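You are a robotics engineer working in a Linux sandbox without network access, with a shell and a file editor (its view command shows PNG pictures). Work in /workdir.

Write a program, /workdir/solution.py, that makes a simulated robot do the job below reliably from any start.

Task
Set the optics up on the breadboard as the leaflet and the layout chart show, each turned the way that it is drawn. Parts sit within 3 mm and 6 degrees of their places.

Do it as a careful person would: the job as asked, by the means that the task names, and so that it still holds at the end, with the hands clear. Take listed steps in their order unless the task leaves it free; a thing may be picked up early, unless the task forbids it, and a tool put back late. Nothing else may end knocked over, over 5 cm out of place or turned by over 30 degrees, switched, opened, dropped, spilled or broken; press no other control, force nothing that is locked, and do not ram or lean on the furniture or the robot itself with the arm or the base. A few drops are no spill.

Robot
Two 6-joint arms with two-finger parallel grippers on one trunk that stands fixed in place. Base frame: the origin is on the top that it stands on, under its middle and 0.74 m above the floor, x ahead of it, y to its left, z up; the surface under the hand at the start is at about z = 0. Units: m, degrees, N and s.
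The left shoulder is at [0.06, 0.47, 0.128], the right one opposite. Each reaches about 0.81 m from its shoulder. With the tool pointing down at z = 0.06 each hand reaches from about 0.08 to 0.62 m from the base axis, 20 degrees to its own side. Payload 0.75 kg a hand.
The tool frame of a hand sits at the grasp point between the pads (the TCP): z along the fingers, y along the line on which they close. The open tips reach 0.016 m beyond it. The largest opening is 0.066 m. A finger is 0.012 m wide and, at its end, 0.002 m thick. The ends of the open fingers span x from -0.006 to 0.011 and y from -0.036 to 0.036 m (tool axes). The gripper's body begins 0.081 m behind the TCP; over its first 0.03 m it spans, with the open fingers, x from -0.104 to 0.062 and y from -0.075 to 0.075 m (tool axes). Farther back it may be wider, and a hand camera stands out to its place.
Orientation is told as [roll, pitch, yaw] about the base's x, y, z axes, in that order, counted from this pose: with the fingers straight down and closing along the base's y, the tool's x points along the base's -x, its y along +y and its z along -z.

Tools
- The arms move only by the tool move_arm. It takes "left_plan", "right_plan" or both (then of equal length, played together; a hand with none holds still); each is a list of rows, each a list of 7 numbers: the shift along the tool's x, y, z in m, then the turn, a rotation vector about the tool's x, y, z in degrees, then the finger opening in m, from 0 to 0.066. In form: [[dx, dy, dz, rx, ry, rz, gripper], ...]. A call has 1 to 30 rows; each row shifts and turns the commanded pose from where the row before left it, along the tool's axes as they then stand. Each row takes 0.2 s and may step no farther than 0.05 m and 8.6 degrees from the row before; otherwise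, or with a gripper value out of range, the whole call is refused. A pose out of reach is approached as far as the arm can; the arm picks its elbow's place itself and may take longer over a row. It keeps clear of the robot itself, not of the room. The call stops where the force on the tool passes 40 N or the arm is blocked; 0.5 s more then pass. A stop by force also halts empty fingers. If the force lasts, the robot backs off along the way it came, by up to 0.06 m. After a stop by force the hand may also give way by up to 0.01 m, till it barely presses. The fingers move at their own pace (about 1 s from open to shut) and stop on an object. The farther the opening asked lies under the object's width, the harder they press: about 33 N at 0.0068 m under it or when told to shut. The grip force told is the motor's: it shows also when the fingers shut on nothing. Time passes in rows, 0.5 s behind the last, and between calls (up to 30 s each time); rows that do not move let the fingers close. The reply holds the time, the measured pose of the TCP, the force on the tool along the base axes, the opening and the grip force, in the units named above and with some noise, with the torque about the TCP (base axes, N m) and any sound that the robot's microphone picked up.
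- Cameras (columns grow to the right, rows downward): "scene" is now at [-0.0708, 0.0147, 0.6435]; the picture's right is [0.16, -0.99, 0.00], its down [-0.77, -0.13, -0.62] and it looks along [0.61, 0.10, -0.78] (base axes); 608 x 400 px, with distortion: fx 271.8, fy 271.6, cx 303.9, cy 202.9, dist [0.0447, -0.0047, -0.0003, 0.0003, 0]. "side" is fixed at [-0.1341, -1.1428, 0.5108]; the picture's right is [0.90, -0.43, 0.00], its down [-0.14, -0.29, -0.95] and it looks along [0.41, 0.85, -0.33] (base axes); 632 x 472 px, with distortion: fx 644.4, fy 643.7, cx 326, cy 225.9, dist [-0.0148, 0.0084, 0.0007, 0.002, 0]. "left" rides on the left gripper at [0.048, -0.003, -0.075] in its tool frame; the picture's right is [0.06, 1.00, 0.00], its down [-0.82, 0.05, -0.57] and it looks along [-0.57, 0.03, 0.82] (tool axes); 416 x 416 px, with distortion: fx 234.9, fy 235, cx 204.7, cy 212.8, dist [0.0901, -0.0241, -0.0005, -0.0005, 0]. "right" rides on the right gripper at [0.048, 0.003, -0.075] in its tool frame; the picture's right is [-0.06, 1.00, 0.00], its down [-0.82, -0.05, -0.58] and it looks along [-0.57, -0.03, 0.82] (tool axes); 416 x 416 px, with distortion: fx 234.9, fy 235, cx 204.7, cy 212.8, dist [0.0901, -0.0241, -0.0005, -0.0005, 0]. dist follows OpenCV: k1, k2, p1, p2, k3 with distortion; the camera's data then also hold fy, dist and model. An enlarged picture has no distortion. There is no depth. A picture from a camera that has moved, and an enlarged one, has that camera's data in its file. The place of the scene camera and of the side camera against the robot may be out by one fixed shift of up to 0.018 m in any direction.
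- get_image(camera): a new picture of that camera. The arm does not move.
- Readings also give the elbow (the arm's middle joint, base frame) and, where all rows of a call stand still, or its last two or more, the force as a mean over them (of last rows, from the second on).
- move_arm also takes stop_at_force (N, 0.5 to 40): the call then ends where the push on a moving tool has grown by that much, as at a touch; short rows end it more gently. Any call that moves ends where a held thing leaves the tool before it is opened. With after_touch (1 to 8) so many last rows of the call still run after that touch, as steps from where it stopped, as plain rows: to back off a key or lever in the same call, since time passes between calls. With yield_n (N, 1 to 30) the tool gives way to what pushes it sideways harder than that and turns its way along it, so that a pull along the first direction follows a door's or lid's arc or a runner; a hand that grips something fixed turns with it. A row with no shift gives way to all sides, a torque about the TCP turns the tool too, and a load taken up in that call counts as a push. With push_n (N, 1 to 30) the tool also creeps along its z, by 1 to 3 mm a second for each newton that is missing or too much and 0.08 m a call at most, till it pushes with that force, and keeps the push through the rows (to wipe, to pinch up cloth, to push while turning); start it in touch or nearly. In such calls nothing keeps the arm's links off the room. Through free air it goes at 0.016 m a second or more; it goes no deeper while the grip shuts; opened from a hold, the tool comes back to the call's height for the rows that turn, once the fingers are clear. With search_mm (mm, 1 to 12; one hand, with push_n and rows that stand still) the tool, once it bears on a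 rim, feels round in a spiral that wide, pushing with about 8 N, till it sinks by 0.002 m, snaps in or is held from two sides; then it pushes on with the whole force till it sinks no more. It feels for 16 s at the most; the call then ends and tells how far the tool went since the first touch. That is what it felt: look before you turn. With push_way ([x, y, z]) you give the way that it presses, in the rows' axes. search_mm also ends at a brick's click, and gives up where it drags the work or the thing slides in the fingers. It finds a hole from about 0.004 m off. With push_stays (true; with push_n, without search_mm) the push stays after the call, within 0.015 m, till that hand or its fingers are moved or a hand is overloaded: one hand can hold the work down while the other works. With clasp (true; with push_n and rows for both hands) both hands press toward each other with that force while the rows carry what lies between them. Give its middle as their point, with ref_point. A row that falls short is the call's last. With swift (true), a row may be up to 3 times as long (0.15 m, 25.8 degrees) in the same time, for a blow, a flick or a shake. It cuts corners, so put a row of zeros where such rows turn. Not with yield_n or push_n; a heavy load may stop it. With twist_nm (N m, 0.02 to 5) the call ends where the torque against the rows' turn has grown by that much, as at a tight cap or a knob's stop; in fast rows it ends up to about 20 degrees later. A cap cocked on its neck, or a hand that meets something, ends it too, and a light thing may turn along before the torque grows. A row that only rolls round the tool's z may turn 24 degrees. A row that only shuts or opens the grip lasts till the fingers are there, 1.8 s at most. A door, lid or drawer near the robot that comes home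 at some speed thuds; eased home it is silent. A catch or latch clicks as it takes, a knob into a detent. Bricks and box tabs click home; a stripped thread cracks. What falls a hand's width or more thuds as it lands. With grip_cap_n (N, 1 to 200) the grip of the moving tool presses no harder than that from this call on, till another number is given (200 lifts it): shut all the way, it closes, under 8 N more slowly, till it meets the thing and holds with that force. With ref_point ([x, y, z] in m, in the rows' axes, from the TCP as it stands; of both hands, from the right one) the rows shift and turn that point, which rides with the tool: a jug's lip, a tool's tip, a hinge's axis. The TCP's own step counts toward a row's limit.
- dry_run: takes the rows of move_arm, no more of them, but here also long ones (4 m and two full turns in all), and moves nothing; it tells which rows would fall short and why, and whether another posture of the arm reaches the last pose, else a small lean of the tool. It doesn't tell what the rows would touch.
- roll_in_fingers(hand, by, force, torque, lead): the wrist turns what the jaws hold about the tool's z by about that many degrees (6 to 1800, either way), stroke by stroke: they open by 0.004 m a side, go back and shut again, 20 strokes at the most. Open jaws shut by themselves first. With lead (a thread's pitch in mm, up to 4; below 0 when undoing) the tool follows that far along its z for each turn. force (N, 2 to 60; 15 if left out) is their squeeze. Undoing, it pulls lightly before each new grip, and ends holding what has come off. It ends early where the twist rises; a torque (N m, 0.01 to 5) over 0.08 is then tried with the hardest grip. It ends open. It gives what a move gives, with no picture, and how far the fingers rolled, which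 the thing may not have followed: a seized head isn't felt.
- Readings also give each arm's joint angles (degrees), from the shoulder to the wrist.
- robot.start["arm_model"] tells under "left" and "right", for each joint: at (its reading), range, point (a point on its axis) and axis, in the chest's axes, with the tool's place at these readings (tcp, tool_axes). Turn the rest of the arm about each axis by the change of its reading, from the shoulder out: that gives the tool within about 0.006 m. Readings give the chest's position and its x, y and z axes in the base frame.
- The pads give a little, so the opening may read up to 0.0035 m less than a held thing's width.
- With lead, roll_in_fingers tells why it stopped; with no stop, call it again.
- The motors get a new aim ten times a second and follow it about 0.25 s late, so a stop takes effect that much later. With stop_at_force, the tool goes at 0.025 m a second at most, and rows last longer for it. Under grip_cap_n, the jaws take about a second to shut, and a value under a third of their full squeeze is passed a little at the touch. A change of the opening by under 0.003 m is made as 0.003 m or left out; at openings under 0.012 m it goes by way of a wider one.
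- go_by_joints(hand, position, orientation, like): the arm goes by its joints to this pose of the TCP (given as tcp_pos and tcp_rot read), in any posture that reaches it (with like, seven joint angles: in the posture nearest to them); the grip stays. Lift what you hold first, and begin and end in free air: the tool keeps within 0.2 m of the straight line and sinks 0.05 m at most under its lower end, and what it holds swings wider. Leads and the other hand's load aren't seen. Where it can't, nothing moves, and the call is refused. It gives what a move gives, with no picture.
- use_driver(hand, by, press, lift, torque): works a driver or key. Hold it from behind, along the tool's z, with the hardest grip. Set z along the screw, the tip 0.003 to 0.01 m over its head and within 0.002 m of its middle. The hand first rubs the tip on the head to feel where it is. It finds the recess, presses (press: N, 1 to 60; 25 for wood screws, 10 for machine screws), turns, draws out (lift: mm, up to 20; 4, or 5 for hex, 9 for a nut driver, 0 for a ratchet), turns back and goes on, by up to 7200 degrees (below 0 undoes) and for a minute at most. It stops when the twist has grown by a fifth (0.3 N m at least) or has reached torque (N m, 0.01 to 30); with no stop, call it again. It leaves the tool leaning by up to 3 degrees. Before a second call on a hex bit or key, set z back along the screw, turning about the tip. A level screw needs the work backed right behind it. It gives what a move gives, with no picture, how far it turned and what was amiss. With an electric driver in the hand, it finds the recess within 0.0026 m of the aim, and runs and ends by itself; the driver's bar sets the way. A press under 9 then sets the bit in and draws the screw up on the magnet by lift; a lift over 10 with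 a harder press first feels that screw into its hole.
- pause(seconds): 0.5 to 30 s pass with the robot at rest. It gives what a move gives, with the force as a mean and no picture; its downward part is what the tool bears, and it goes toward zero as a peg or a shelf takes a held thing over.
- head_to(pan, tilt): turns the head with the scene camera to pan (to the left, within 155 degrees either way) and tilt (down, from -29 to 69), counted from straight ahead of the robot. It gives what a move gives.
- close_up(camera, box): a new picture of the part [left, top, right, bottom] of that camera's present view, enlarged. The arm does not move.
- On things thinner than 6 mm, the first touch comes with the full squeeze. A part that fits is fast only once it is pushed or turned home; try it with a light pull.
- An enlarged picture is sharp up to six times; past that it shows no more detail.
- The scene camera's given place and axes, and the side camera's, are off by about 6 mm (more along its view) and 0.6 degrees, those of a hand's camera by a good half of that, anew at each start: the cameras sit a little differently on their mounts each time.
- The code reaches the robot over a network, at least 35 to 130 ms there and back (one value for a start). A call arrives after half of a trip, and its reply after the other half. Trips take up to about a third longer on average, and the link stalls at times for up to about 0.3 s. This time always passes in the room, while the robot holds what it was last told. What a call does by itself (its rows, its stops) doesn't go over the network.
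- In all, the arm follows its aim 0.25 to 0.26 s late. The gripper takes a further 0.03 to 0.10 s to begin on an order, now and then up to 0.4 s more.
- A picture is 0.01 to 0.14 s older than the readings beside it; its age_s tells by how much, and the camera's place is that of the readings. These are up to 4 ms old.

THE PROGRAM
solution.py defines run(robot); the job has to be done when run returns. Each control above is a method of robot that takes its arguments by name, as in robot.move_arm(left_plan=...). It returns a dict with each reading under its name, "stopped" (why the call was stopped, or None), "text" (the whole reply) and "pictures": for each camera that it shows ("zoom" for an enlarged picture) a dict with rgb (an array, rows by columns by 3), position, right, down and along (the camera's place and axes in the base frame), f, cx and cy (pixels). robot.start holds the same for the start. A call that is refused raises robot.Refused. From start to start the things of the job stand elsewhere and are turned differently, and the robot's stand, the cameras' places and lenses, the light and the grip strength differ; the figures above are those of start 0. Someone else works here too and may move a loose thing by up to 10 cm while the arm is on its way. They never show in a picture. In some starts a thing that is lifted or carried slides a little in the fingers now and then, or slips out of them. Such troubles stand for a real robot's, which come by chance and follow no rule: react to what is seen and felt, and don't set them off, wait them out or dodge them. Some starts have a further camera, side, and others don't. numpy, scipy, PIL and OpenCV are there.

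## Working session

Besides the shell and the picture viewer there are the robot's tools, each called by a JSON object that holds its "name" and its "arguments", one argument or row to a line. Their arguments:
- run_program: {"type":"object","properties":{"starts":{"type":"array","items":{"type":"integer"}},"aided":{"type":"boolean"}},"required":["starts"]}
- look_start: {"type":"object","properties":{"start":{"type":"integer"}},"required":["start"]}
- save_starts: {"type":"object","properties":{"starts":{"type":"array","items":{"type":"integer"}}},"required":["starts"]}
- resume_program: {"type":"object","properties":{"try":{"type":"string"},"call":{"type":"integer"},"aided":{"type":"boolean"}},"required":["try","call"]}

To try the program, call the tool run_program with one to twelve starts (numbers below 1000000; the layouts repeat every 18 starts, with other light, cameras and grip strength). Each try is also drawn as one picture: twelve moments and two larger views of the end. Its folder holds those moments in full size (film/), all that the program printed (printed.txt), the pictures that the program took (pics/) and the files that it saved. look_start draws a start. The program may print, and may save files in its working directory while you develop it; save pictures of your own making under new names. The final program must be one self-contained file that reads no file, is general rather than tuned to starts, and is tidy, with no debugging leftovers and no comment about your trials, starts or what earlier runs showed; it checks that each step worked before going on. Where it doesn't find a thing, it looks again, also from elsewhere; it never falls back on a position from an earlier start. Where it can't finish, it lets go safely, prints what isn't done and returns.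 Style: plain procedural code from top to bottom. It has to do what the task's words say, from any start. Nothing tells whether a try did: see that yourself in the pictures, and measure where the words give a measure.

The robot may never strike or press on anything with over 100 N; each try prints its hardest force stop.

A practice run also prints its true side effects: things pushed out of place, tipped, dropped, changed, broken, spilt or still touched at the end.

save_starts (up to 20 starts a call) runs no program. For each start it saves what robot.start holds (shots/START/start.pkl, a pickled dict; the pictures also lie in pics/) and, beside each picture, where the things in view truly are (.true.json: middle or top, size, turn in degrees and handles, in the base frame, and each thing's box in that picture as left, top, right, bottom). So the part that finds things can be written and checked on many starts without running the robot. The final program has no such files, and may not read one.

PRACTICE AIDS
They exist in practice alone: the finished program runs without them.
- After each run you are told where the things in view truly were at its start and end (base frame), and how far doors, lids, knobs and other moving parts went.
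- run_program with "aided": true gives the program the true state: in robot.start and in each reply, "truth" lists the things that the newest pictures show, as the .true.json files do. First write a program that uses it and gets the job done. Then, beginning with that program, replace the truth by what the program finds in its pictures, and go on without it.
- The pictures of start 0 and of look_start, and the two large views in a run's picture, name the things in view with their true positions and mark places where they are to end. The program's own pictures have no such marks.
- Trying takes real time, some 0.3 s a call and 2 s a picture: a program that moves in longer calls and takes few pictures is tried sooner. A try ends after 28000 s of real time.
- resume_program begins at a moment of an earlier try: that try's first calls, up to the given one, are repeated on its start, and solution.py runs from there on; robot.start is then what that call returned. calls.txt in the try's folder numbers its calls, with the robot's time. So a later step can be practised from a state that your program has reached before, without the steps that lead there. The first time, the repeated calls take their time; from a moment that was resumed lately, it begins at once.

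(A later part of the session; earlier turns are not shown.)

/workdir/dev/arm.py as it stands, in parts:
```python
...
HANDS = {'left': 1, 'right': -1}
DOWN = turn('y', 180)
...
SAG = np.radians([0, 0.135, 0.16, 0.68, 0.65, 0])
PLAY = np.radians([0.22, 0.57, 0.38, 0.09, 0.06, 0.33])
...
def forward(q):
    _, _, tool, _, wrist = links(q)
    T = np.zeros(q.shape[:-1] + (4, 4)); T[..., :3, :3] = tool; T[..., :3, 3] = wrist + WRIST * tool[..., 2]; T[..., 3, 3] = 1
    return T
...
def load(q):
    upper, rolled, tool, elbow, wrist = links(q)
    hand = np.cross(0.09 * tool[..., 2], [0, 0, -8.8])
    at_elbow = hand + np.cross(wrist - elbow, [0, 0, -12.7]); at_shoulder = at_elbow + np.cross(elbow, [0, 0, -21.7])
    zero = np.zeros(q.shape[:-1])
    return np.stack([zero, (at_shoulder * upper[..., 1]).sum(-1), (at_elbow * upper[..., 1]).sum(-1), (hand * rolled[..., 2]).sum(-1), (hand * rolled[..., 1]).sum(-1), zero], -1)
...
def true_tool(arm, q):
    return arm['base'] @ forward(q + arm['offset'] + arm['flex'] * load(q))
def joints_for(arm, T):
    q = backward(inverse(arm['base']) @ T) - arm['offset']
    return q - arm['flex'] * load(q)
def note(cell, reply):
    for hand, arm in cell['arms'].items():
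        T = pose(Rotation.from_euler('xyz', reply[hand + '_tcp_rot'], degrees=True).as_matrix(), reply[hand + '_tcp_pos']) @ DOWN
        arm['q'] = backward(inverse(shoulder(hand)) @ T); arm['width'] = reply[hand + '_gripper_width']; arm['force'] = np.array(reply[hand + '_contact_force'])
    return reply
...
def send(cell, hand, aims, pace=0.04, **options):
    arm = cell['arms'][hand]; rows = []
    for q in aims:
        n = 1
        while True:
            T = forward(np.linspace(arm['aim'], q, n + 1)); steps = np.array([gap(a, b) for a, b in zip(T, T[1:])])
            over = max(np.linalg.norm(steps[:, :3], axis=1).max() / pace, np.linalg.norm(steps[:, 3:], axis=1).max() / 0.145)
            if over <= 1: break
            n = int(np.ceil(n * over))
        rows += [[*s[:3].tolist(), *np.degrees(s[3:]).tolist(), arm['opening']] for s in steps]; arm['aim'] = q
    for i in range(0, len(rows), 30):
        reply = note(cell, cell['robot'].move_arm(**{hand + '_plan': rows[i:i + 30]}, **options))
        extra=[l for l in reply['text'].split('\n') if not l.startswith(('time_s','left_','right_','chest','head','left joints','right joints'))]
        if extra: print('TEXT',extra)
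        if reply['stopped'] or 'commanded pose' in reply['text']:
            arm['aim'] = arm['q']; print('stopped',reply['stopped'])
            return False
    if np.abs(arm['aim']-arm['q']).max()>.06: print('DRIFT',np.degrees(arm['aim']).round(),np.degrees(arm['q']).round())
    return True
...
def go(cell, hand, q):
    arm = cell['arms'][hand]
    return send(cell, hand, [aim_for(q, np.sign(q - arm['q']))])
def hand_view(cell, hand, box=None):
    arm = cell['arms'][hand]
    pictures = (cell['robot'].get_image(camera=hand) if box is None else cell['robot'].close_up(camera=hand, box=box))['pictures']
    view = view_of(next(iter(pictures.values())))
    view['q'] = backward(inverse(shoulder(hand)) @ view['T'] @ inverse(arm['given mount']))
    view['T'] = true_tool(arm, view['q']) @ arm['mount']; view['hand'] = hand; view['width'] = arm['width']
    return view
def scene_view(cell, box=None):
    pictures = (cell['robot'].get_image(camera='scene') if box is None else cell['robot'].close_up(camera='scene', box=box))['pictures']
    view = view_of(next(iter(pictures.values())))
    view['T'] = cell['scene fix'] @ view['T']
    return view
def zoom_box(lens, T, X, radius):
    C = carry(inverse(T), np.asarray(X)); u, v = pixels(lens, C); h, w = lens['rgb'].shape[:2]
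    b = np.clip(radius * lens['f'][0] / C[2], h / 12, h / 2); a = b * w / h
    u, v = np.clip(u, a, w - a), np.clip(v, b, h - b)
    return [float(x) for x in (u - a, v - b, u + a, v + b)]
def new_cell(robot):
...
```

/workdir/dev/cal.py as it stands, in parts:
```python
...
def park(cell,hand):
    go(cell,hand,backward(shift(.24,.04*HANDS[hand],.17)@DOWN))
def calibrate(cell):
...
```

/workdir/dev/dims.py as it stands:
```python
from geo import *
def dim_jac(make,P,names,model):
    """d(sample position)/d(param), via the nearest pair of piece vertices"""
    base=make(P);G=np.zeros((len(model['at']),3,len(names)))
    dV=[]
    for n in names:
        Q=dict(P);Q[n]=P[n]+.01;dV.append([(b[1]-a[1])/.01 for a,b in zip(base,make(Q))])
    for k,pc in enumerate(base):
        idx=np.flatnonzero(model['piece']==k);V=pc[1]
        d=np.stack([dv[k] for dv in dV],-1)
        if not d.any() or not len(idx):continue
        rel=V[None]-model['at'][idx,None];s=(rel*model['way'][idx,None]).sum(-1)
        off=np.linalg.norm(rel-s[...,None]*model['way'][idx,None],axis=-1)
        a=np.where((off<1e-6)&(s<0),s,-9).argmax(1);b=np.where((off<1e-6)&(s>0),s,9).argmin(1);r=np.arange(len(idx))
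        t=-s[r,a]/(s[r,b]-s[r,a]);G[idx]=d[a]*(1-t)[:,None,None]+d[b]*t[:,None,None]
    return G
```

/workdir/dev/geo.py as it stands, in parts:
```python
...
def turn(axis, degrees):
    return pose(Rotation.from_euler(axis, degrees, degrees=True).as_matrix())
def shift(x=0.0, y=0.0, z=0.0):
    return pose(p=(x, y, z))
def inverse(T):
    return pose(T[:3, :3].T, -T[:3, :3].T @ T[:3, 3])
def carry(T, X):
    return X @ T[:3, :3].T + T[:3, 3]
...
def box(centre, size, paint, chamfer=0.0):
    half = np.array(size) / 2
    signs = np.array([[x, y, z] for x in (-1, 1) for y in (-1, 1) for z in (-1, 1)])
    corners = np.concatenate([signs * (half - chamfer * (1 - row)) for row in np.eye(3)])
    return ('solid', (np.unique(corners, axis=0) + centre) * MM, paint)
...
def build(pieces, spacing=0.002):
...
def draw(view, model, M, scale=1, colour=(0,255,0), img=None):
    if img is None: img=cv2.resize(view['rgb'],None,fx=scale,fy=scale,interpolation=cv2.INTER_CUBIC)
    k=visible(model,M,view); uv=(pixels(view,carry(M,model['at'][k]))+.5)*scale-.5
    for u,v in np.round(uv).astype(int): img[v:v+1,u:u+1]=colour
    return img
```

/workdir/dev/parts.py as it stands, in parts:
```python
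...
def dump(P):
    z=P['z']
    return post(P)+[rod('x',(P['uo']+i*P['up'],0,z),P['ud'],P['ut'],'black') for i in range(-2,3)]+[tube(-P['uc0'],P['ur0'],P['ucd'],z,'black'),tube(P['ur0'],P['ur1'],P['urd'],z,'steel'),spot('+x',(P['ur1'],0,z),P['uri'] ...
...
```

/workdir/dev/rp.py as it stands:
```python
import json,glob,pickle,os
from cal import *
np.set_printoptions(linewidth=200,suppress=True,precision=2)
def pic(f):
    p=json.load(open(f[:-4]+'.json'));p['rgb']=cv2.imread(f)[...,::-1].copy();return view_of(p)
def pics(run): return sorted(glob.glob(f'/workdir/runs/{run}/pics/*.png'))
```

```bash
cd /workdir
cat > solution.py <<'EOF'
import sys,time,pickle; sys.path.insert(0,'/workdir/dev')
from cal import *
np.set_printoptions(linewidth=200,suppress=True,precision=3)
def run(robot):
    cell=new_cell(robot);calibrate(cell);D=[];L=[];rng=np.random.default_rng(0)
    hand='left';arm=cell['arms'][hand]
    for roll in (0,45,90,135,-45,-90,-135):
      for o in (.066,.02):
        arm['opening']=o;q=joints_for(arm,shift(-.06,-.02,.24)@turn('z',-75)@DOWN@turn('y',-68)@turn('z',roll));go(cell,hand,q);note(cell,robot.pause(seconds=1));T=true_tool(arm,arm['q'])
        if o>.05: D.append(('arm',(T,arm['width'],arm['q']),scene_view(cell,zoom_box(cell['lens'],cell['scene T'],carry(T,np.array([0,0,-.13])),.15))))
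        D.append(('grip',(T,arm['width'],arm['q']),scene_view(cell,zoom_box(cell['lens'],cell['scene T'],carry(T,np.array([0,0,-.03])),.065))))
    arm['opening']=.066;park(cell,hand)
    for hand,arm in cell['arms'].items():
        go(cell,hand,joints_for(arm,shift(-.03,.06*HANDS[hand],.2)@turn('z',-90*HANDS[hand])@DOWN));note(cell,robot.pause(seconds=.7))
        for o in (.066,.05,.035,.02):
            arm['opening']=o;send(cell,hand,[arm['aim']]);note(cell,robot.pause(seconds=1));T=true_tool(arm,arm['q'])
            D.append(('finger',(T,arm['width']),hand_view(cell,hand)));D.append(('finger',(T,arm['width']),hand_view(cell,hand,[100,90,316,306])))
        for i in range(8):
            q=joints_for(arm,shift(rng.uniform(-.12,.05),rng.uniform(.0,.3)*HANDS[hand],.17)@turn('z',rng.uniform(-120,0)*HANDS[hand])@DOWN@turn('y',-rng.uniform(0,25)))
            way=np.sign(q-arm['q']);go(cell,hand,q);log=lambda k,r:L.append((hand,i,k,r['time_s'],q.copy(),arm['aim'].copy(),arm['q'].copy(),way.copy(),arm['force']))
            log('go',{'time_s':0})
            for s in (.5,.5,2,5)[:4 if i<3 else 1]: log('pause',note(cell,robot.pause(seconds=s)))
            for j in range(5):
                miss=q-arm['q'];new=np.where(abs(miss)>np.radians(.03),np.sign(miss),way);aim=arm['aim']+miss*(abs(miss)>np.radians(.03))+PLAY*(new-way);way=new
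                send(cell,hand,[aim]*3);log('fix',{'time_s':0});log('pause',note(cell,robot.pause(seconds=.5)))
        arm['opening']=.066;park(cell,hand)
    pickle.dump((D,L,cell['arms']),open('D.pkl','wb'))
EOF
```

```text
(no output)
```

{"name": "run_program", "arguments": {
  "starts": [3,9]
}}

```text
start 3: the program ran to its end; ended at 478 s after 355 calls; force stops 0; side effects: none; picture: runs/008_start3/film.png
truly, at the start (base frame, m): fibre collimator middle [0.353, -0.313, 0.047], turned -17.0 degrees; half-wave plate middle [0.392, 0.218, 0.053], turned 159.0 degrees; brass iris middle [0.262, -0.152, 0.057], turned 48.0 degrees; silver mirror middle [0.36, 0.107, 0.029], turned -27.0 degrees; silver mirror middle [0.448, -0.034, 0.029], turned 56.0 degrees; silver mirror middle [0.269, 0.126, 0.029], turned 3.0 degrees; quarter-wave plate middle [0.271, -0.052, 0.053], turned -124.0 degrees; focusing lens middle [0.274, 0.204, 0.053], turned -180.0 degrees; red photodiode middle [0.434, 0.441, 0.047], turned 149.0 degrees; beam dump middle [0.359, 0.018, 0.052], turned -168.0 degrees; optical isolator middle [0.468, -0.369, 0.013], turned 54.0 degrees; splitter cube middle [0.307, 0.559, 0.015], turned 24.0 degrees; vapour cell middle [0.125, -0.311, 0.014], turned -149.0 degrees; magnetic shield middle [0.168, 0.327, 0.017], turned 115.0 degrees; filter block middle [0.351, -0.475, 0.018], turned -7.0 degrees; leaflet middle [0.614, 0.268, 0.133], turned -90.0 degrees
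truly, at the end (base frame, m): fibre collimator middle [0.353, -0.313, 0.047], turned -17.0 degrees; half-wave plate middle [0.392, 0.218, 0.053], turned 159.0 degrees; brass iris middle [0.262, -0.152, 0.057], turned 48.0 degrees; silver mirror middle [0.36, 0.107, 0.029], turned -27.0 degrees; silver mirror middle [0.448, -0.034, 0.029], turned 56.0 degrees; silver mirror middle [0.269, 0.126, 0.029], turned 3.0 degrees; quarter-wave plate middle [0.271, -0.052, 0.053], turned -124.0 degrees; focusing lens middle [0.274, 0.204, 0.053], turned -180.0 degrees; red photodiode middle [0.434, 0.441, 0.047], turned 149.0 degrees; beam dump middle [0.359, 0.018, 0.052], turned -168.0 degrees; optical isolator middle [0.468, -0.369, 0.013], turned 54.0 degrees; splitter cube middle [0.307, 0.559, 0.015], turned 24.0 degrees; vapour cell middle [0.125, -0.311, 0.014], turned -149.0 degrees; magnetic shield middle [0.168, 0.327, 0.017], turned 115.0 degrees; filter block middle [0.351, -0.475, 0.018], turned -7.0 degrees; leaflet middle [0.614, 0.268, 0.133], turned -90.0 degrees
board 0.5200167000566724 [ 0.373  0.058 -0.002  0.002 -0.007  0.005]
left 0.36 [ 11.1   2.4  -5.1 -21.1 -71.  -11.9] [0.]
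left 0.42 [ -3.5  -4.9   0.1 -12.4  -9.5  -1.2] [1.  0.7]
left 0.45 [ 0.7 -0.7  0.2  5.  -4.  -0.5] [1.3 0.7 0.4]
left 0.42 [-0.   0.7  0.4  0.6  0.2 -1. ] [1.3 0.7 0.4 0.3]
left 0.44 [ 1.1  0.9  0.7 -0.4 -4.5 -2.7] [1.4 0.7 0.4 0.5 0.5]
left 0.45 [-0.3  0.6 -0.4 -0.6 -0.8 -0.3] [1.5 0.7 0.4 0.6 0.5 0.5]
left 0.37 [ 0.4  0.8  0.9  3.8 -1.9 -2. ] [1.7 0.6 0.5 0.5 0.6 0.5 0.6]
left 0.39 [ 1.5 -1.4  0.4 -7.4 -4.6 -1.6] [1.8 0.6 0.4 0.5 0.7 0.4 0.7 1.2]
[ 0.47  0.09  0.07 -3.72 -0.99  3.36 -2.2   0.88 -2.61 -0.28  0.01  0.09  6.67  9.51  0.69 -0.22 -0.06  1.02 -0.    0.   -0.07  0.04 -0.    0.  ]
right 0.5 [ -0.1  11.8  -0.1 -16.3 -35.2  43.3] [0.]
right 0.5 [ -7.   -4.3  -3.3   6.1  -7.5 -10.1] [0.3 0.2]
right 0.53 [-0.4 -0.1  0.4 -2.9  0.1  1.2] [0.4 0.5 0.3]
right 0.5 [-0.3  0.3 -0.1  0.8  0.9  0.6] [0.3 0.5 0.3 0.2]
right 0.54 [-0.3  0.6  1.8  1.6 -1.2  0.9] [0.5 0.5 0.5 0.6 0.4]
skip 5 [ 54.  53.  11.  10. 113. 114.]
right 0.51 [-0.3 -1.   0.5 -0.8 -0.2 -1.1] [0.6 0.5 0.5 0.5 0.6 0.5]
right 0.53 [ 0.3 -0.3 -0.3  0.8  0.8  1.2] [0.5 0.5 0.5 0.6 0.5 0.6 0.5]
[ 0.17 -0.22  0.16 -0.96 -0.84  3.54 -0.26 -1.47 -7.25  0.34 -0.05  0.03 12.14  7.2   0.31  0.1   0.36  0.34 -0.   -0.   -0.09  0.07  0.1   0.  ]
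DRIFT [ -54.   -1.  114.  -84.   21. -178.] [ -55.   -1.  115.  -87.   21. -174.]
DRIFT [-53.  33.  51.   5.  91. -23.] [-54.  32.  55.   5.  90. -23.]
DRIFT [ 56.  56.  10.   2. 110. -27.] [ 56.  54.  17.   2. 107. -27.]
DRIFT [ 56.  58.   7.   2. 111. -27.] [ 56.  56.  13.   2. 108. -27.]
DRIFT [ 56.  59.   5.   2. 112. -26.] [ 56.  55.  18.   2. 106. -27.]
DRIFT [ 56.  61.  -1.   3. 116. -27.] [ 56.  52.  22.   2. 104. -27.]
DRIFT [ 56.  66. -12.   3. 121. -26.] [ 56.  45.  35.   2.  98. -27.]
DRIFT [ 56.  78. -35.   2. 133. -25.] [ 56.  34.  57.   2.  86. -27.]

start 9: the program ran to its end; ended at 449 s after 352 calls; force stops 1, the hardest at 41 N; side effects: none; picture: runs/008_start9/film.png
truly, at the start (base frame, m): fibre collimator middle [0.232, -0.017, 0.052], turned 53.0 degrees; half-wave plate middle [0.231, 0.24, 0.041], turned -95.0 degrees; brass iris middle [0.451, -0.285, 0.045], turned 42.0 degrees; silver mirror middle [0.357, 0.156, 0.026], turned -177.0 degrees; silver mirror middle [0.272, -0.279, 0.019], turned 86.0 degrees; silver mirror middle [0.233, 0.404, 0.019], turned -94.0 degrees; quarter-wave plate middle [0.191, -0.458, 0.041], turned -57.0 degrees; focusing lens middle [0.411, 0.436, 0.041], turned 131.0 degrees; red photodiode middle [0.52, 0.126, 0.047], turned -21.0 degrees; beam dump middle [0.395, -0.382, 0.047], turned 96.0 degrees; optical isolator middle [0.157, -0.287, 0.013], turned 42.0 degrees; splitter cube middle [0.169, 0.384, 0.015], turned 104.0 degrees; vapour cell middle [0.308, -0.521, 0.014], turned 85.0 degrees; magnetic shield middle [0.481, 0.36, 0.017], turned 7.0 degrees; filter block middle [0.524, -0.335, 0.018], turned -167.0 degrees; layout chart middle [0.669, -0.275, 0.133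], turned -90.0 degrees
truly, at the end (base frame, m): fibre collimator middle [0.232, -0.017, 0.052], turned 53.0 degrees; half-wave plate middle [0.209, 0.269, 0.009], turned 174.0 degrees; brass iris middle [0.451, -0.285, 0.045], turned 42.0 degrees; silver mirror middle [0.357, 0.156, 0.026], turned -177.0 degrees; silver mirror middle [0.272, -0.279, 0.019], turned 86.0 degrees; silver mirror middle [0.233, 0.404, 0.019], turned -94.0 degrees; quarter-wave plate middle [0.191, -0.458, 0.041], turned -57.0 degrees; focusing lens middle [0.411, 0.436, 0.041], turned 131.0 degrees; red photodiode middle [0.52, 0.126, 0.047], turned -21.0 degrees; beam dump middle [0.395, -0.382, 0.047], turned 96.0 degrees; optical isolator middle [0.157, -0.287, 0.013], turned 42.0 degrees; splitter cube middle [0.169, 0.384, 0.015], turned 104.0 degrees; vapour cell middle [0.308, -0.521, 0.014], turned 85.0 degrees; magnetic shield middle [0.481, 0.36, 0.017], turned 7.0 degrees; filter block middle [0.524, -0.335, 0.018], turned -167.0 degrees
rdest at 41 N']
TEXT ['stops so far: 1, the hardest at 41 N']
TEXT ['stops so far: 1, the hardest at 41 N']
TEXT ['stops so far: 1, the hardest at 41 N']
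TEXT ['stops so far: 1, the hardest at 41 N']
TEXT ['stops so far: 1, the hardest at 41 N']
TEXT ['stops so far: 1, the hardest at 41 N']
TEXT ['stops so far: 1, the hardest at 41 N']
TEXT ['stops so far: 1, the hardest at 41 N']
TEXT ['stops so far: 1, the hardest at 41 N']
TEXT ['stops so far: 1, the hardest at 41 N']
TEXT ['stops so far: 1, the hardest at 41 N']
TEXT ['stops so far: 1, the hardest at 41 N']
TEXT ['stops so far: 1, the hardest at 41 N']
TEXT ['stops so far: 1, the hardest at 41 N']
TEXT ['stops so far: 1, the hardest at 41 N']
TEXT ['stops so far: 1, the hardest at 41 N']
TEXT ['stops so far: 1, the hardest at 41 N']
TEXT ['stops so far: 1, the hardest at 41 N']
TEXT ['stops so far: 1, the hardest at 41 N']
TEXT ['stops so far: 1, the hardest at 41 N']
TEXT ['stops so far: 1, the hardest at 41 N']
TEXT ['stops so far: 1, the hardest at 41 N']
TEXT ['stops so far: 1, the hardest at 41 N']
TEXT ['stops so far: 1, the hardest at 41 N']
TEXT ['stops so far: 1, the hardest at 41 N']
TEXT ['stops so far: 1, the hardest at 41 N']
TEXT ['stops so far: 1, the hardest at 41 N']
TEXT ['stops so far: 1, the hardest at 41 N']
TEXT ['stops so far: 1, the hardest at 41 N']
TEXT ['stops so far: 1, the hardest at 41 N']
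TEXT ['stops so far: 1, the hardest at 41 N']
TEXT ['stops so far: 1, the hardest at 41 N']
TEXT ['stops so far: 1, the hardest at 41 N']
TEXT ['stops so far: 1, the hardest at 41 N']
TEXT ['stops so far: 1, the hardest at 41 N']
TEXT ['stops so far: 1, the hardest at 41 N']
TEXT ['stops so far: 1, the hardest at 41 N']
TEXT ['stops so far: 1, the hardest at 41 N']
TEXT ['stops so far: 1, the hardest at 41 N']
TEXT ['stops so far: 1, the hardest at 41 N']
TEXT ['stops so far: 1, the hardest at 41 N']
TEXT ['stops so far: 1, the hardest at 41 N']
TEXT ['stops so far: 1, the hardest at 41 N']
TEXT ['stops so far: 1, the hardest at 41 N']
TEXT ['stops so far: 1, the hardest at 41 N']
TEXT ['stops so far: 1, the hardest at 41 N']
TEXT ['stops so far: 1, the hardest at 41 N']
TEXT ['stops so far: 1, the hardest at 41 N']
TEXT ['stops so far: 1, the hardest at 41 N']
TEXT ['stops so far: 1, the hardest at 41 N']
TEXT ['stops so far: 1, the hardest at 41 N']
TEXT ['stops so far: 1, the hardest at 41 N']
TEXT ['stops so far: 1, the hardest at 41 N']
TEXT ['stops so far: 1, the hardest at 41 N']
```

```bash
cd /workdir/dev; sed -i "s/'left joints','right joints'))/'left joints','right joints','stops so far'))/" arm.py; grep -v "stops so far: 1, the hardest at 41 N'\]$" ../runs/008_start9/printed.txt | tail -5 | cut -c1-400; cat > t20.py <<'EOF'
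from rp import *
D,L,arms=pickle.load(open('/workdir/runs/008_start3/D.pkl','rb'))
for hand,i,k,t,q,aim,r,way,F in L:
    if (hand,i) in (('left',0),('left',1),('right',2)): print(hand[0],i,k[:3],np.degrees(r-q),np.degrees(aim-q+SAG*load(q)),way.astype(int),(forward(r)-forward(q))[:3,3]*1e3)
g=[(255*(d[2]['rgb']/255.)**.5).astype('u1') for d in D if d[0]=='grip'];a=[(255*(d[2]['rgb']/255.)**.5).astype('u1') for d in D if d[0]=='arm']
im=[g[0],g[2],g[4],g[8],g[10],g[11],a[0],a[2],a[5]]
cv2.imwrite('/tmp/a.png',np.vstack([np.hstack(im[i:i+3]) for i in (0,3,6)])[...,::-1])
EOF
python3 t20.py
```

```text
DRIFT [-57.  64.  -6.   1. 119. -26.] [-57.  48.  31.   1. 101. -26.]
DRIFT [-57.  73. -25.   1. 129. -24.] [-57.  38.  49.   1.  92. -25.]
DRIFT [-57.  92. -63.   2. 148. -25.] [-57.  19.  86.   1.  73. -27.]
TEXT ["left hand out of reach, approached as far as the arm can: row 10 (row 10: the arm would meet the robot's body; short by 0.005 m and 0.0 degrees)", 'stops so far: 1, the hardest at 41 N', 'stopped in row 11 (left hand): the force on the tool passed its limit at 41 N (the readings are from after the stop); the commanded pose is now the measured one']
stopped stopped in row 11 (left hand): the force on the tool passed its limit at 41 N (the readings are from after the stop); the commanded pose is now the measured one
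l 0 go [-0.12 -0.18  0.18  0.17  0.   -0.15] [ 0.22 -0.57  0.38 -0.09 -0.06  0.33] [ 1 -1  1 -1 -1  1] [-0.8   0.41  0.53]
l 0 pau [-0.12 -0.31  0.31  0.22 -0.11  0.05] [ 0.22 -0.57  0.38 -0.09 -0.06  0.33] [ 1 -1  1 -1 -1  1] [-0.8   0.71  0.83]
l 0 pau [-0.12 -0.34  0.36  0.22 -0.12  0.04] [ 0.22 -0.57  0.38 -0.09 -0.06  0.33] [ 1 -1  1 -1 -1  1] [-0.9   0.81  0.83]
l 0 pau [-0.12 -0.41  0.45  0.22 -0.14  0.05] [ 0.22 -0.57  0.38 -0.09 -0.06  0.33] [ 1 -1  1 -1 -1  1] [-1.1   1.11  0.93]
l 0 pau [-0.07 -0.54  0.6   0.22 -0.17  0.09] [ 0.22 -0.57  0.38 -0.09 -0.06  0.33] [ 1 -1  1 -1 -1  1] [-1.2   1.81  1.13]
l 0 fix [-0.1   0.31 -0.19  0.16  0.12 -0.34] [ 0.29  1.11 -0.98 -0.31  0.23 -0.42] [ 1  1 -1 -1  1 -1] [ 0.2  -0.59 -1.37]
l 0 pau [-0.06  0.3  -0.2   0.08  0.09 -0.29] [ 0.29  1.11 -0.98 -0.31  0.23 -0.42] [ 1  1 -1 -1  1 -1] [ 0.3  -0.69 -1.27]
l 0 fix [-0.    0.13 -0.07 -0.31 -0.24  0.3 ] [ 0.35 -0.33 -0.02 -0.39  0.02  0.53] [ 1 -1  1 -1 -1  1] [-0.1  -1.59 -0.77]
l 0 pau [ 0.01  0.12 -0.06 -0.31 -0.23  0.3 ] [ 0.35 -0.33 -0.02 -0.39  0.02  0.53] [ 1 -1  1 -1 -1  1] [-0.1  -1.49 -0.67]
l 0 fix [-0.    0.06  0.03  0.26 -0.03 -0.34] [ 0.35 -0.45  0.04  0.1   0.37 -0.44] [ 1 -1  1  1  1 -1] [ 0.7   0.51 -0.57]
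l 0 pau [ 0.    0.04  0.04  0.26 -0.02 -0.33] [ 0.35 -0.45  0.04  0.1   0.37 -0.44] [ 1 -1  1  1  1 -1] [ 0.7   0.61 -0.47]
l 0 fix [ 0.   -0.06  0.    0.22  0.17  0.18] [ 0.35 -0.49 -0.76 -0.34  0.37  0.56] [ 1 -1 -1 -1  1  1] [0.2  1.01 0.53]
l 0 pau [ 0.01 -0.04 -0.11  0.22  0.26  0.18] [ 0.35 -0.49 -0.76 -0.34  0.37  0.56] [ 1 -1 -1 -1  1  1] [0.3  0.91 0.93]
l 0 fix [ 0.09  0.21 -0.06 -0.32  0.14  0.18] [ 0.35  0.69  0.11 -0.56 -0.01 -0.29] [ 1  1  1 -1 -1 -1] [-0.4  -0.19 -1.37]
l 0 pau [ 0.1   0.23 -0.09 -0.32  0.15  0.09] [ 0.35  0.69  0.11 -0.56 -0.01 -0.29] [ 1  1  1 -1 -1 -1] [-0.3  -0.19 -1.37]
l 1 go [-0.03  0.09 -0.51  0.23  0.28  0.28] [ 0.22 -0.57  0.38 -0.09 -0.06 -0.33] [ 1 -1  1 -1 -1 -1] [ 1.56 -0.09  2.22]
l 1 pau [-0.03 -0.02 -0.39  0.1   0.21  0.24] [ 0.22 -0.57  0.38 -0.09 -0.06 -0.33] [ 1 -1  1 -1 -1 -1] [ 1.06 -0.29  2.22]
l 1 pau [-0.02 -0.05 -0.33  0.1   0.19  0.25] [ 0.22 -0.57  0.38 -0.09 -0.06 -0.33] [ 1 -1  1 -1 -1 -1] [ 0.86 -0.19  2.12]
l 1 pau [ 0.08 -0.08 -0.29 -0.03  0.23  0.41] [ 0.22 -0.57  0.38 -0.09 -0.06 -0.33] [ 1 -1  1 -1 -1 -1] [0.66 0.11 2.02]
l 1 pau [ 0.13 -0.15 -0.15 -0.02  0.16  0.36] [ 0.22 -0.57  0.38 -0.09 -0.06 -0.33] [ 1 -1  1 -1 -1 -1] [0.36 0.61 1.72]
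l 1 fix [ 0.12  0.15 -0.07 -0.1   0.05 -0.05] [-0.35  0.72  0.53 -0.09 -0.22 -0.69] [-1  1  1 -1 -1 -1] [ 0.46  0.31 -0.48]
l 1 pau [ 0.12  0.14 -0.01 -0.1  -0.01 -0.05] [-0.35  0.72  0.53 -0.09 -0.22 -0.69] [-1  1  1 -1 -1 -1] [ 0.36  0.31 -0.78]
l 1 fix [-0.17 -0.21  0.07  0.23 -0.34  0.05] [-0.47 -0.56  0.53  0.19 -0.22  0.02] [-1 -1  1  1 -1  1] [ 0.46 -0.49  1.12]
l 1 pau [-0.18 -0.22  0.1   0.23 -0.36  0.05] [-0.47 -0.56  0.53  0.19 -0.22  0.02] [-1 -1  1  1 -1  1] [ 0.36 -0.49  1.02]
l 1 fix [-0.21  0.3   0.03  0.22  0.22 -0.78] [ 0.15  0.81 -0.33 -0.22  0.26 -0.69] [ 1  1 -1 -1  1 -1] [-0.94 -0.29 -2.28]
l 1 pau [-0.17  0.28  0.03  0.16  0.16 -0.71] [ 0.15  0.81 -0.33 -0.22  0.26 -0.69] [ 1  1 -1 -1  1 -1] [-0.74 -0.29 -2.08]
l 1 fix [-0.2  -0.17 -0.2  -0.02  0.01  0.03] [ 0.32 -0.61 -0.36 -0.39 -0.02  0.68] [ 1 -1 -1 -1 -1  1] [ 0.16 -1.49  2.22]
l 1 pau [-0.23 -0.25 -0.16  0.04 -0.09 -0.03] [ 0.32 -0.61 -0.36 -0.39 -0.02  0.68] [ 1 -1 -1 -1 -1  1] [ 0.26 -1.49  2.52]
l 1 fix [ 0.02  0.34 -0.05 -0.19  0.19  0.51] [ 0.55  0.78  0.55 -0.42  0.19  0.71] [ 1  1  1 -1  1  1] [-0.34 -0.39 -1.88]
l 1 pau [ 0.02  0.36 -0.03 -0.14  0.24  0.48] [ 0.55  0.78  0.55 -0.42  0.19  0.71] [ 1  1  1 -1  1  1] [-0.54 -0.19 -2.18]
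r 2 go [ 0.14 -0.53  1.1   0.13 -0.46  0.04] [ 0.22  0.57 -0.38  0.09  0.06 -0.33] [ 1  1 -1  1  1 -1] [-2.96 -1.41 -1.36]
r 2 pau [ 0.17 -0.46  0.84  0.13 -0.37 -0.04] [ 0.22  0.57 -0.38  0.09  0.06 -0.33] [ 1  1 -1  1  1 -1] [-2.76 -0.71 -0.56]
r 2 pau [ 0.18 -0.43  0.77  0.13 -0.33 -0.02] [ 0.22  0.57 -0.38  0.09  0.06 -0.33] [ 1  1 -1  1  1 -1] [-2.76 -0.51 -0.46]
r 2 pau [ 0.19 -0.44  0.74  0.13 -0.39 -0.12] [ 0.22  0.57 -0.38  0.09  0.06 -0.33] [ 1  1 -1  1  1 -1] [-2.66 -0.21 -0.16]
r 2 pau [ 0.21 -0.35  0.58  0.13 -0.32 -0.1 ] [ 0.22  0.57 -0.38  0.09  0.06 -0.33] [ 1  1 -1  1  1 -1] [-2.56  0.19 -0.06]
r 2 fix [-0.2  -0.17  0.31 -0.08 -0.12  0.02] [-0.43  0.92 -0.96 -0.22  0.38  0.43] [-1  1 -1 -1  1  1] [ 1.24 -1.81 -0.26]
r 2 pau [-0.2  -0.14  0.23 -0.08 -0.07  0.02] [-0.43  0.92 -0.96 -0.22  0.38  0.43] [-1  1 -1 -1  1  1] [ 1.34 -1.71 -0.06]
r 2 fix [-0.15  0.05  0.04  0.09 -0.09  0.24] [ 0.22  1.06 -1.19  0.04  0.45  0.43] [ 1  1 -1  1  1  1] [ 0.94 -0.41 -0.66]
r 2 pau [-0.14  0.09 -0.03  0.09 -0.04  0.26] [ 0.22  1.06 -1.19  0.04  0.45  0.43] [ 1  1 -1  1  1  1] [ 0.94 -0.21 -0.56]
r 2 fix [ 0.23  0.07 -0.04 -0.28  0.02  0.08] [ 0.36 -0.17 -0.39 -0.23  0.49 -0.48] [ 1 -1  1 -1  1 -1] [-0.76  0.69 -0.36]
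r 2 pau [ 0.24  0.06 -0.04 -0.28  0.03  0.09] [ 0.36 -0.17 -0.39 -0.23  0.49 -0.48] [ 1 -1  1 -1  1 -1] [-0.86  0.69 -0.26]
r 2 fix [-0.17  0.03 -0.05  0.28  0.31 -0.3 ] [-0.32 -0.22 -0.35  0.23  0.49 -0.57] [-1 -1  1  1  1 -1] [-0.06 -1.01 -0.16]
r 2 pau [-0.18  0.04 -0.08  0.3   0.33 -0.42] [-0.32 -0.22 -0.35  0.23  0.49 -0.57] [-1 -1  1  1  1 -1] [ 0.04 -1.01 -0.06]
r 2 fix [ 0.1   0.04 -0.1  -0.24 -0.11  0.35] [ 0.31 -0.27 -0.27 -0.25  0.04  0.5 ] [ 1 -1  1 -1 -1  1] [0.34 0.69 0.24]
r 2 pau [ 0.1   0.04 -0.12 -0.24 -0.09  0.35] [ 0.31 -0.27 -0.27 -0.25  0.04  0.5 ] [ 1 -1  1 -1 -1  1] [0.34 0.69 0.34]
```

View /tmp/a.png

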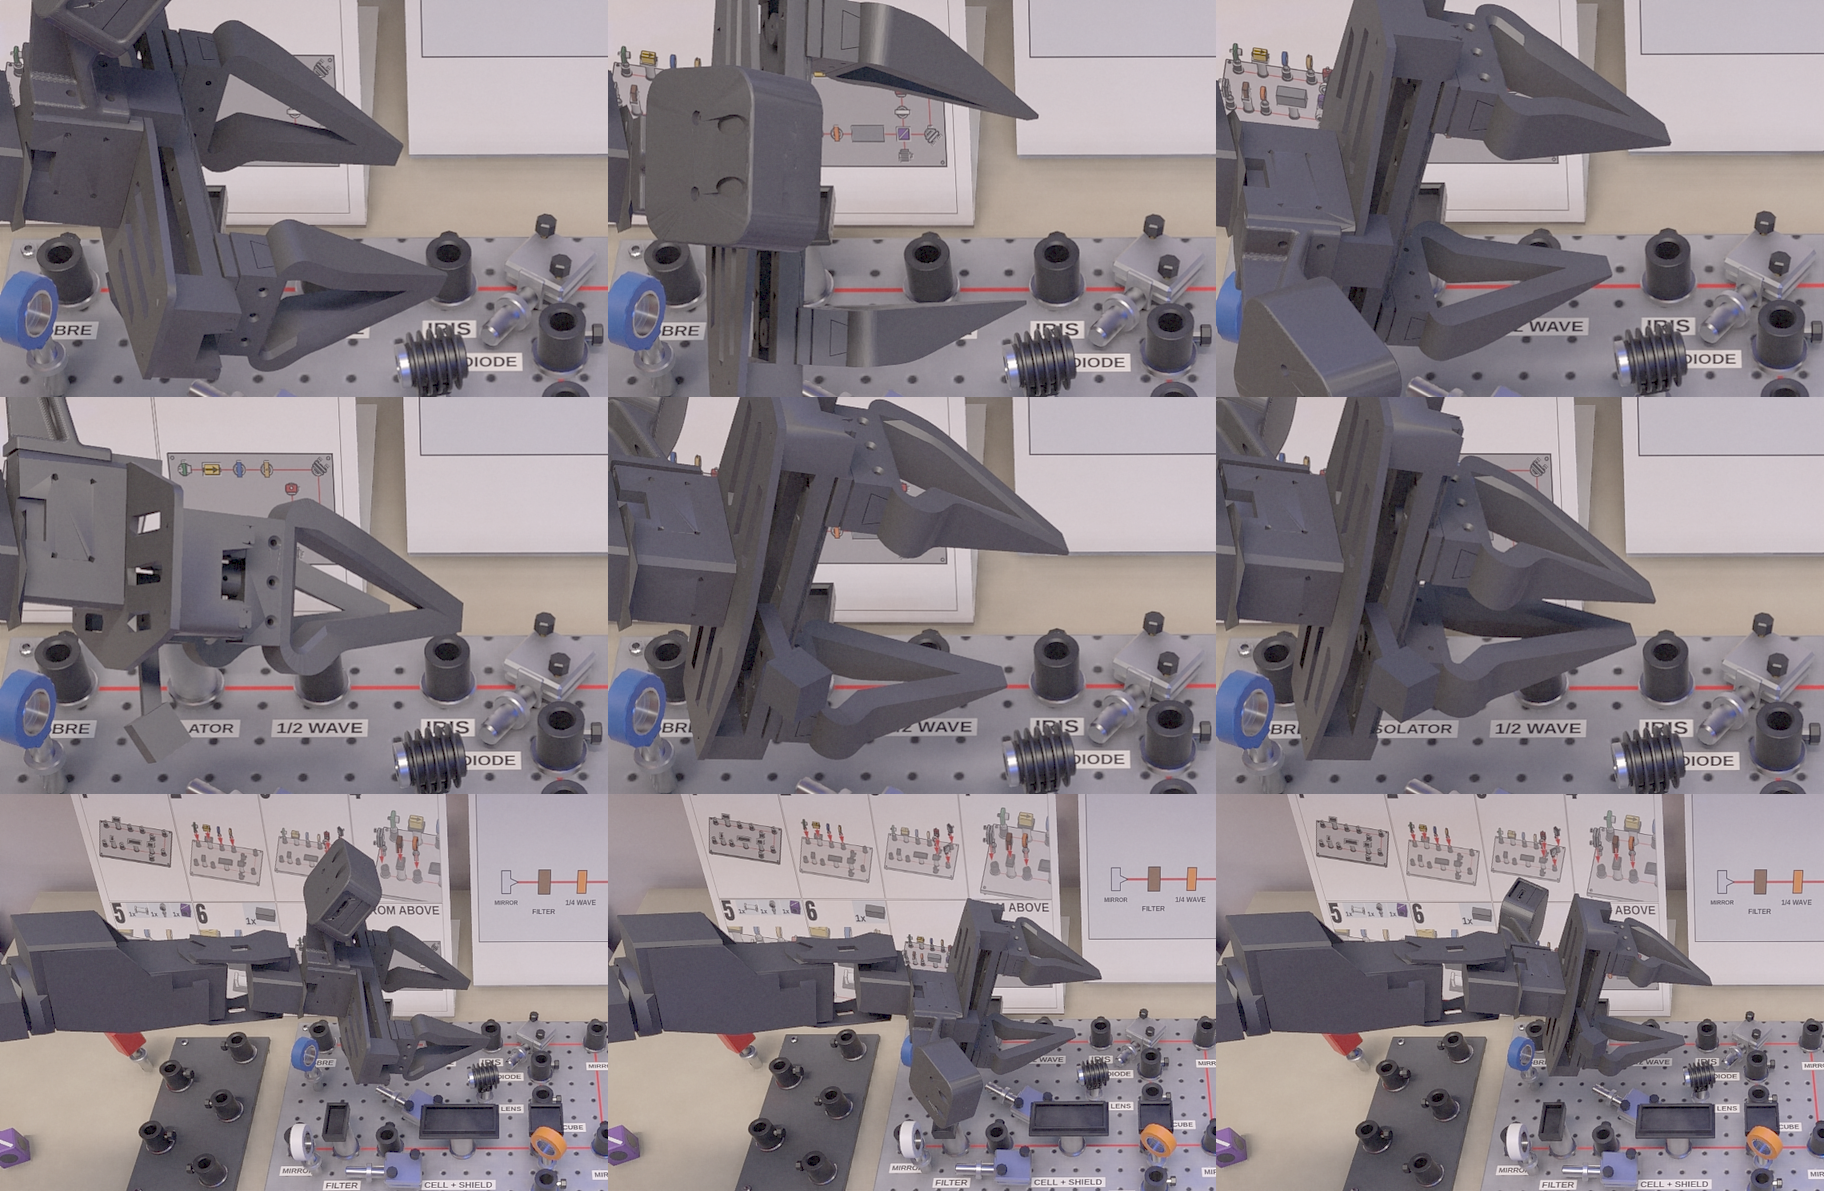

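```bash
cd /workdir/dev; cat > t21.py <<'EOF'
from rp import *
from dims import dim_jac
FP=dict(tz=16,t0=-2,t1=7,ty0=0,ty1=1.3,m0=-25,m1=21,my0=3.5,my1=22,mz=-42,l0=-30,l1=30,ly0=4,ly1=27,lz0=-48,lz1=-60,b0=-20,b1=20,by0=4,by1=27)
def quad(x0,x1,y0,y1,z): return [[x,y,z] for x in(x0,x1) for y in(y0,y1)]
def hand(P,w):
    A=[np.array(quad(P['t0'],P['t1'],P['ty0'],P['ty1'],P['tz'])+quad(P['m0'],P['m1'],P['my0'],P['my1'],P['mz'])),
       np.array(quad(P['l0'],P['l1'],P['ly0'],P['ly1'],P['lz0'])+quad(P['l0'],P['l1'],P['ly0'],P['ly1'],P['lz1'])),np.array(quad(P['b0'],P['b1'],P['by0'],P['by1'],-62)+quad(P['b0'],P['b1'],P['by0'],P['by1'],-81))]
    return [('solid',(a+[0,w*500,0])*[1,s,1]*1e-3,'black') for a in A for s in(1,-1)]
BODY=[box((0,0,-91),(64,204,20),'k'),box((-82,0,-128),(50,46,50),'k'),box((51,0,-80),(22,22,22),'k'),box((0,0,-125),(60,50,50),'k')]
if __name__=='__main__':
    D,L,arms=pickle.load(open('/workdir/runs/008_start3/D.pkl','rb'))
    G=[d for d in D if d[0]=='grip'];A=[d for d in D if d[0]=='arm'];F=[d for d in D if d[0]=='finger']
    im=[]
    for d in [G[2],G[8],G[4],A[0],A[2],A[3],F[0],F[1],F[5]]:
        v=d[2];m=build(hand(FP,d[1][1])+BODY,.001);I=draw(dict(v,rgb=(255*(v['rgb']/255.)**.5).astype('u1')),m,inverse(v['T'])@d[1][0]);im.append(np.pad(I[:397],((0,0),(0,608-I.shape[1]),(0,0))))
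    cv2.imwrite('/tmp/a.png',np.vstack([np.hstack(im[i:i+3]) for i in (0,3,6)])[...,::-1]);print([d[1][1] for d in F],[d[1][1] for d in G[:2]])
EOF
python3 t21.py
```

```text
[0.0658, 0.0658, 0.0499, 0.0499, 0.0348, 0.0348, 0.0197, 0.0197, 0.0661, 0.0661, 0.0499, 0.0499, 0.0351, 0.0351, 0.02, 0.02] [0.0661, 0.0203]
```

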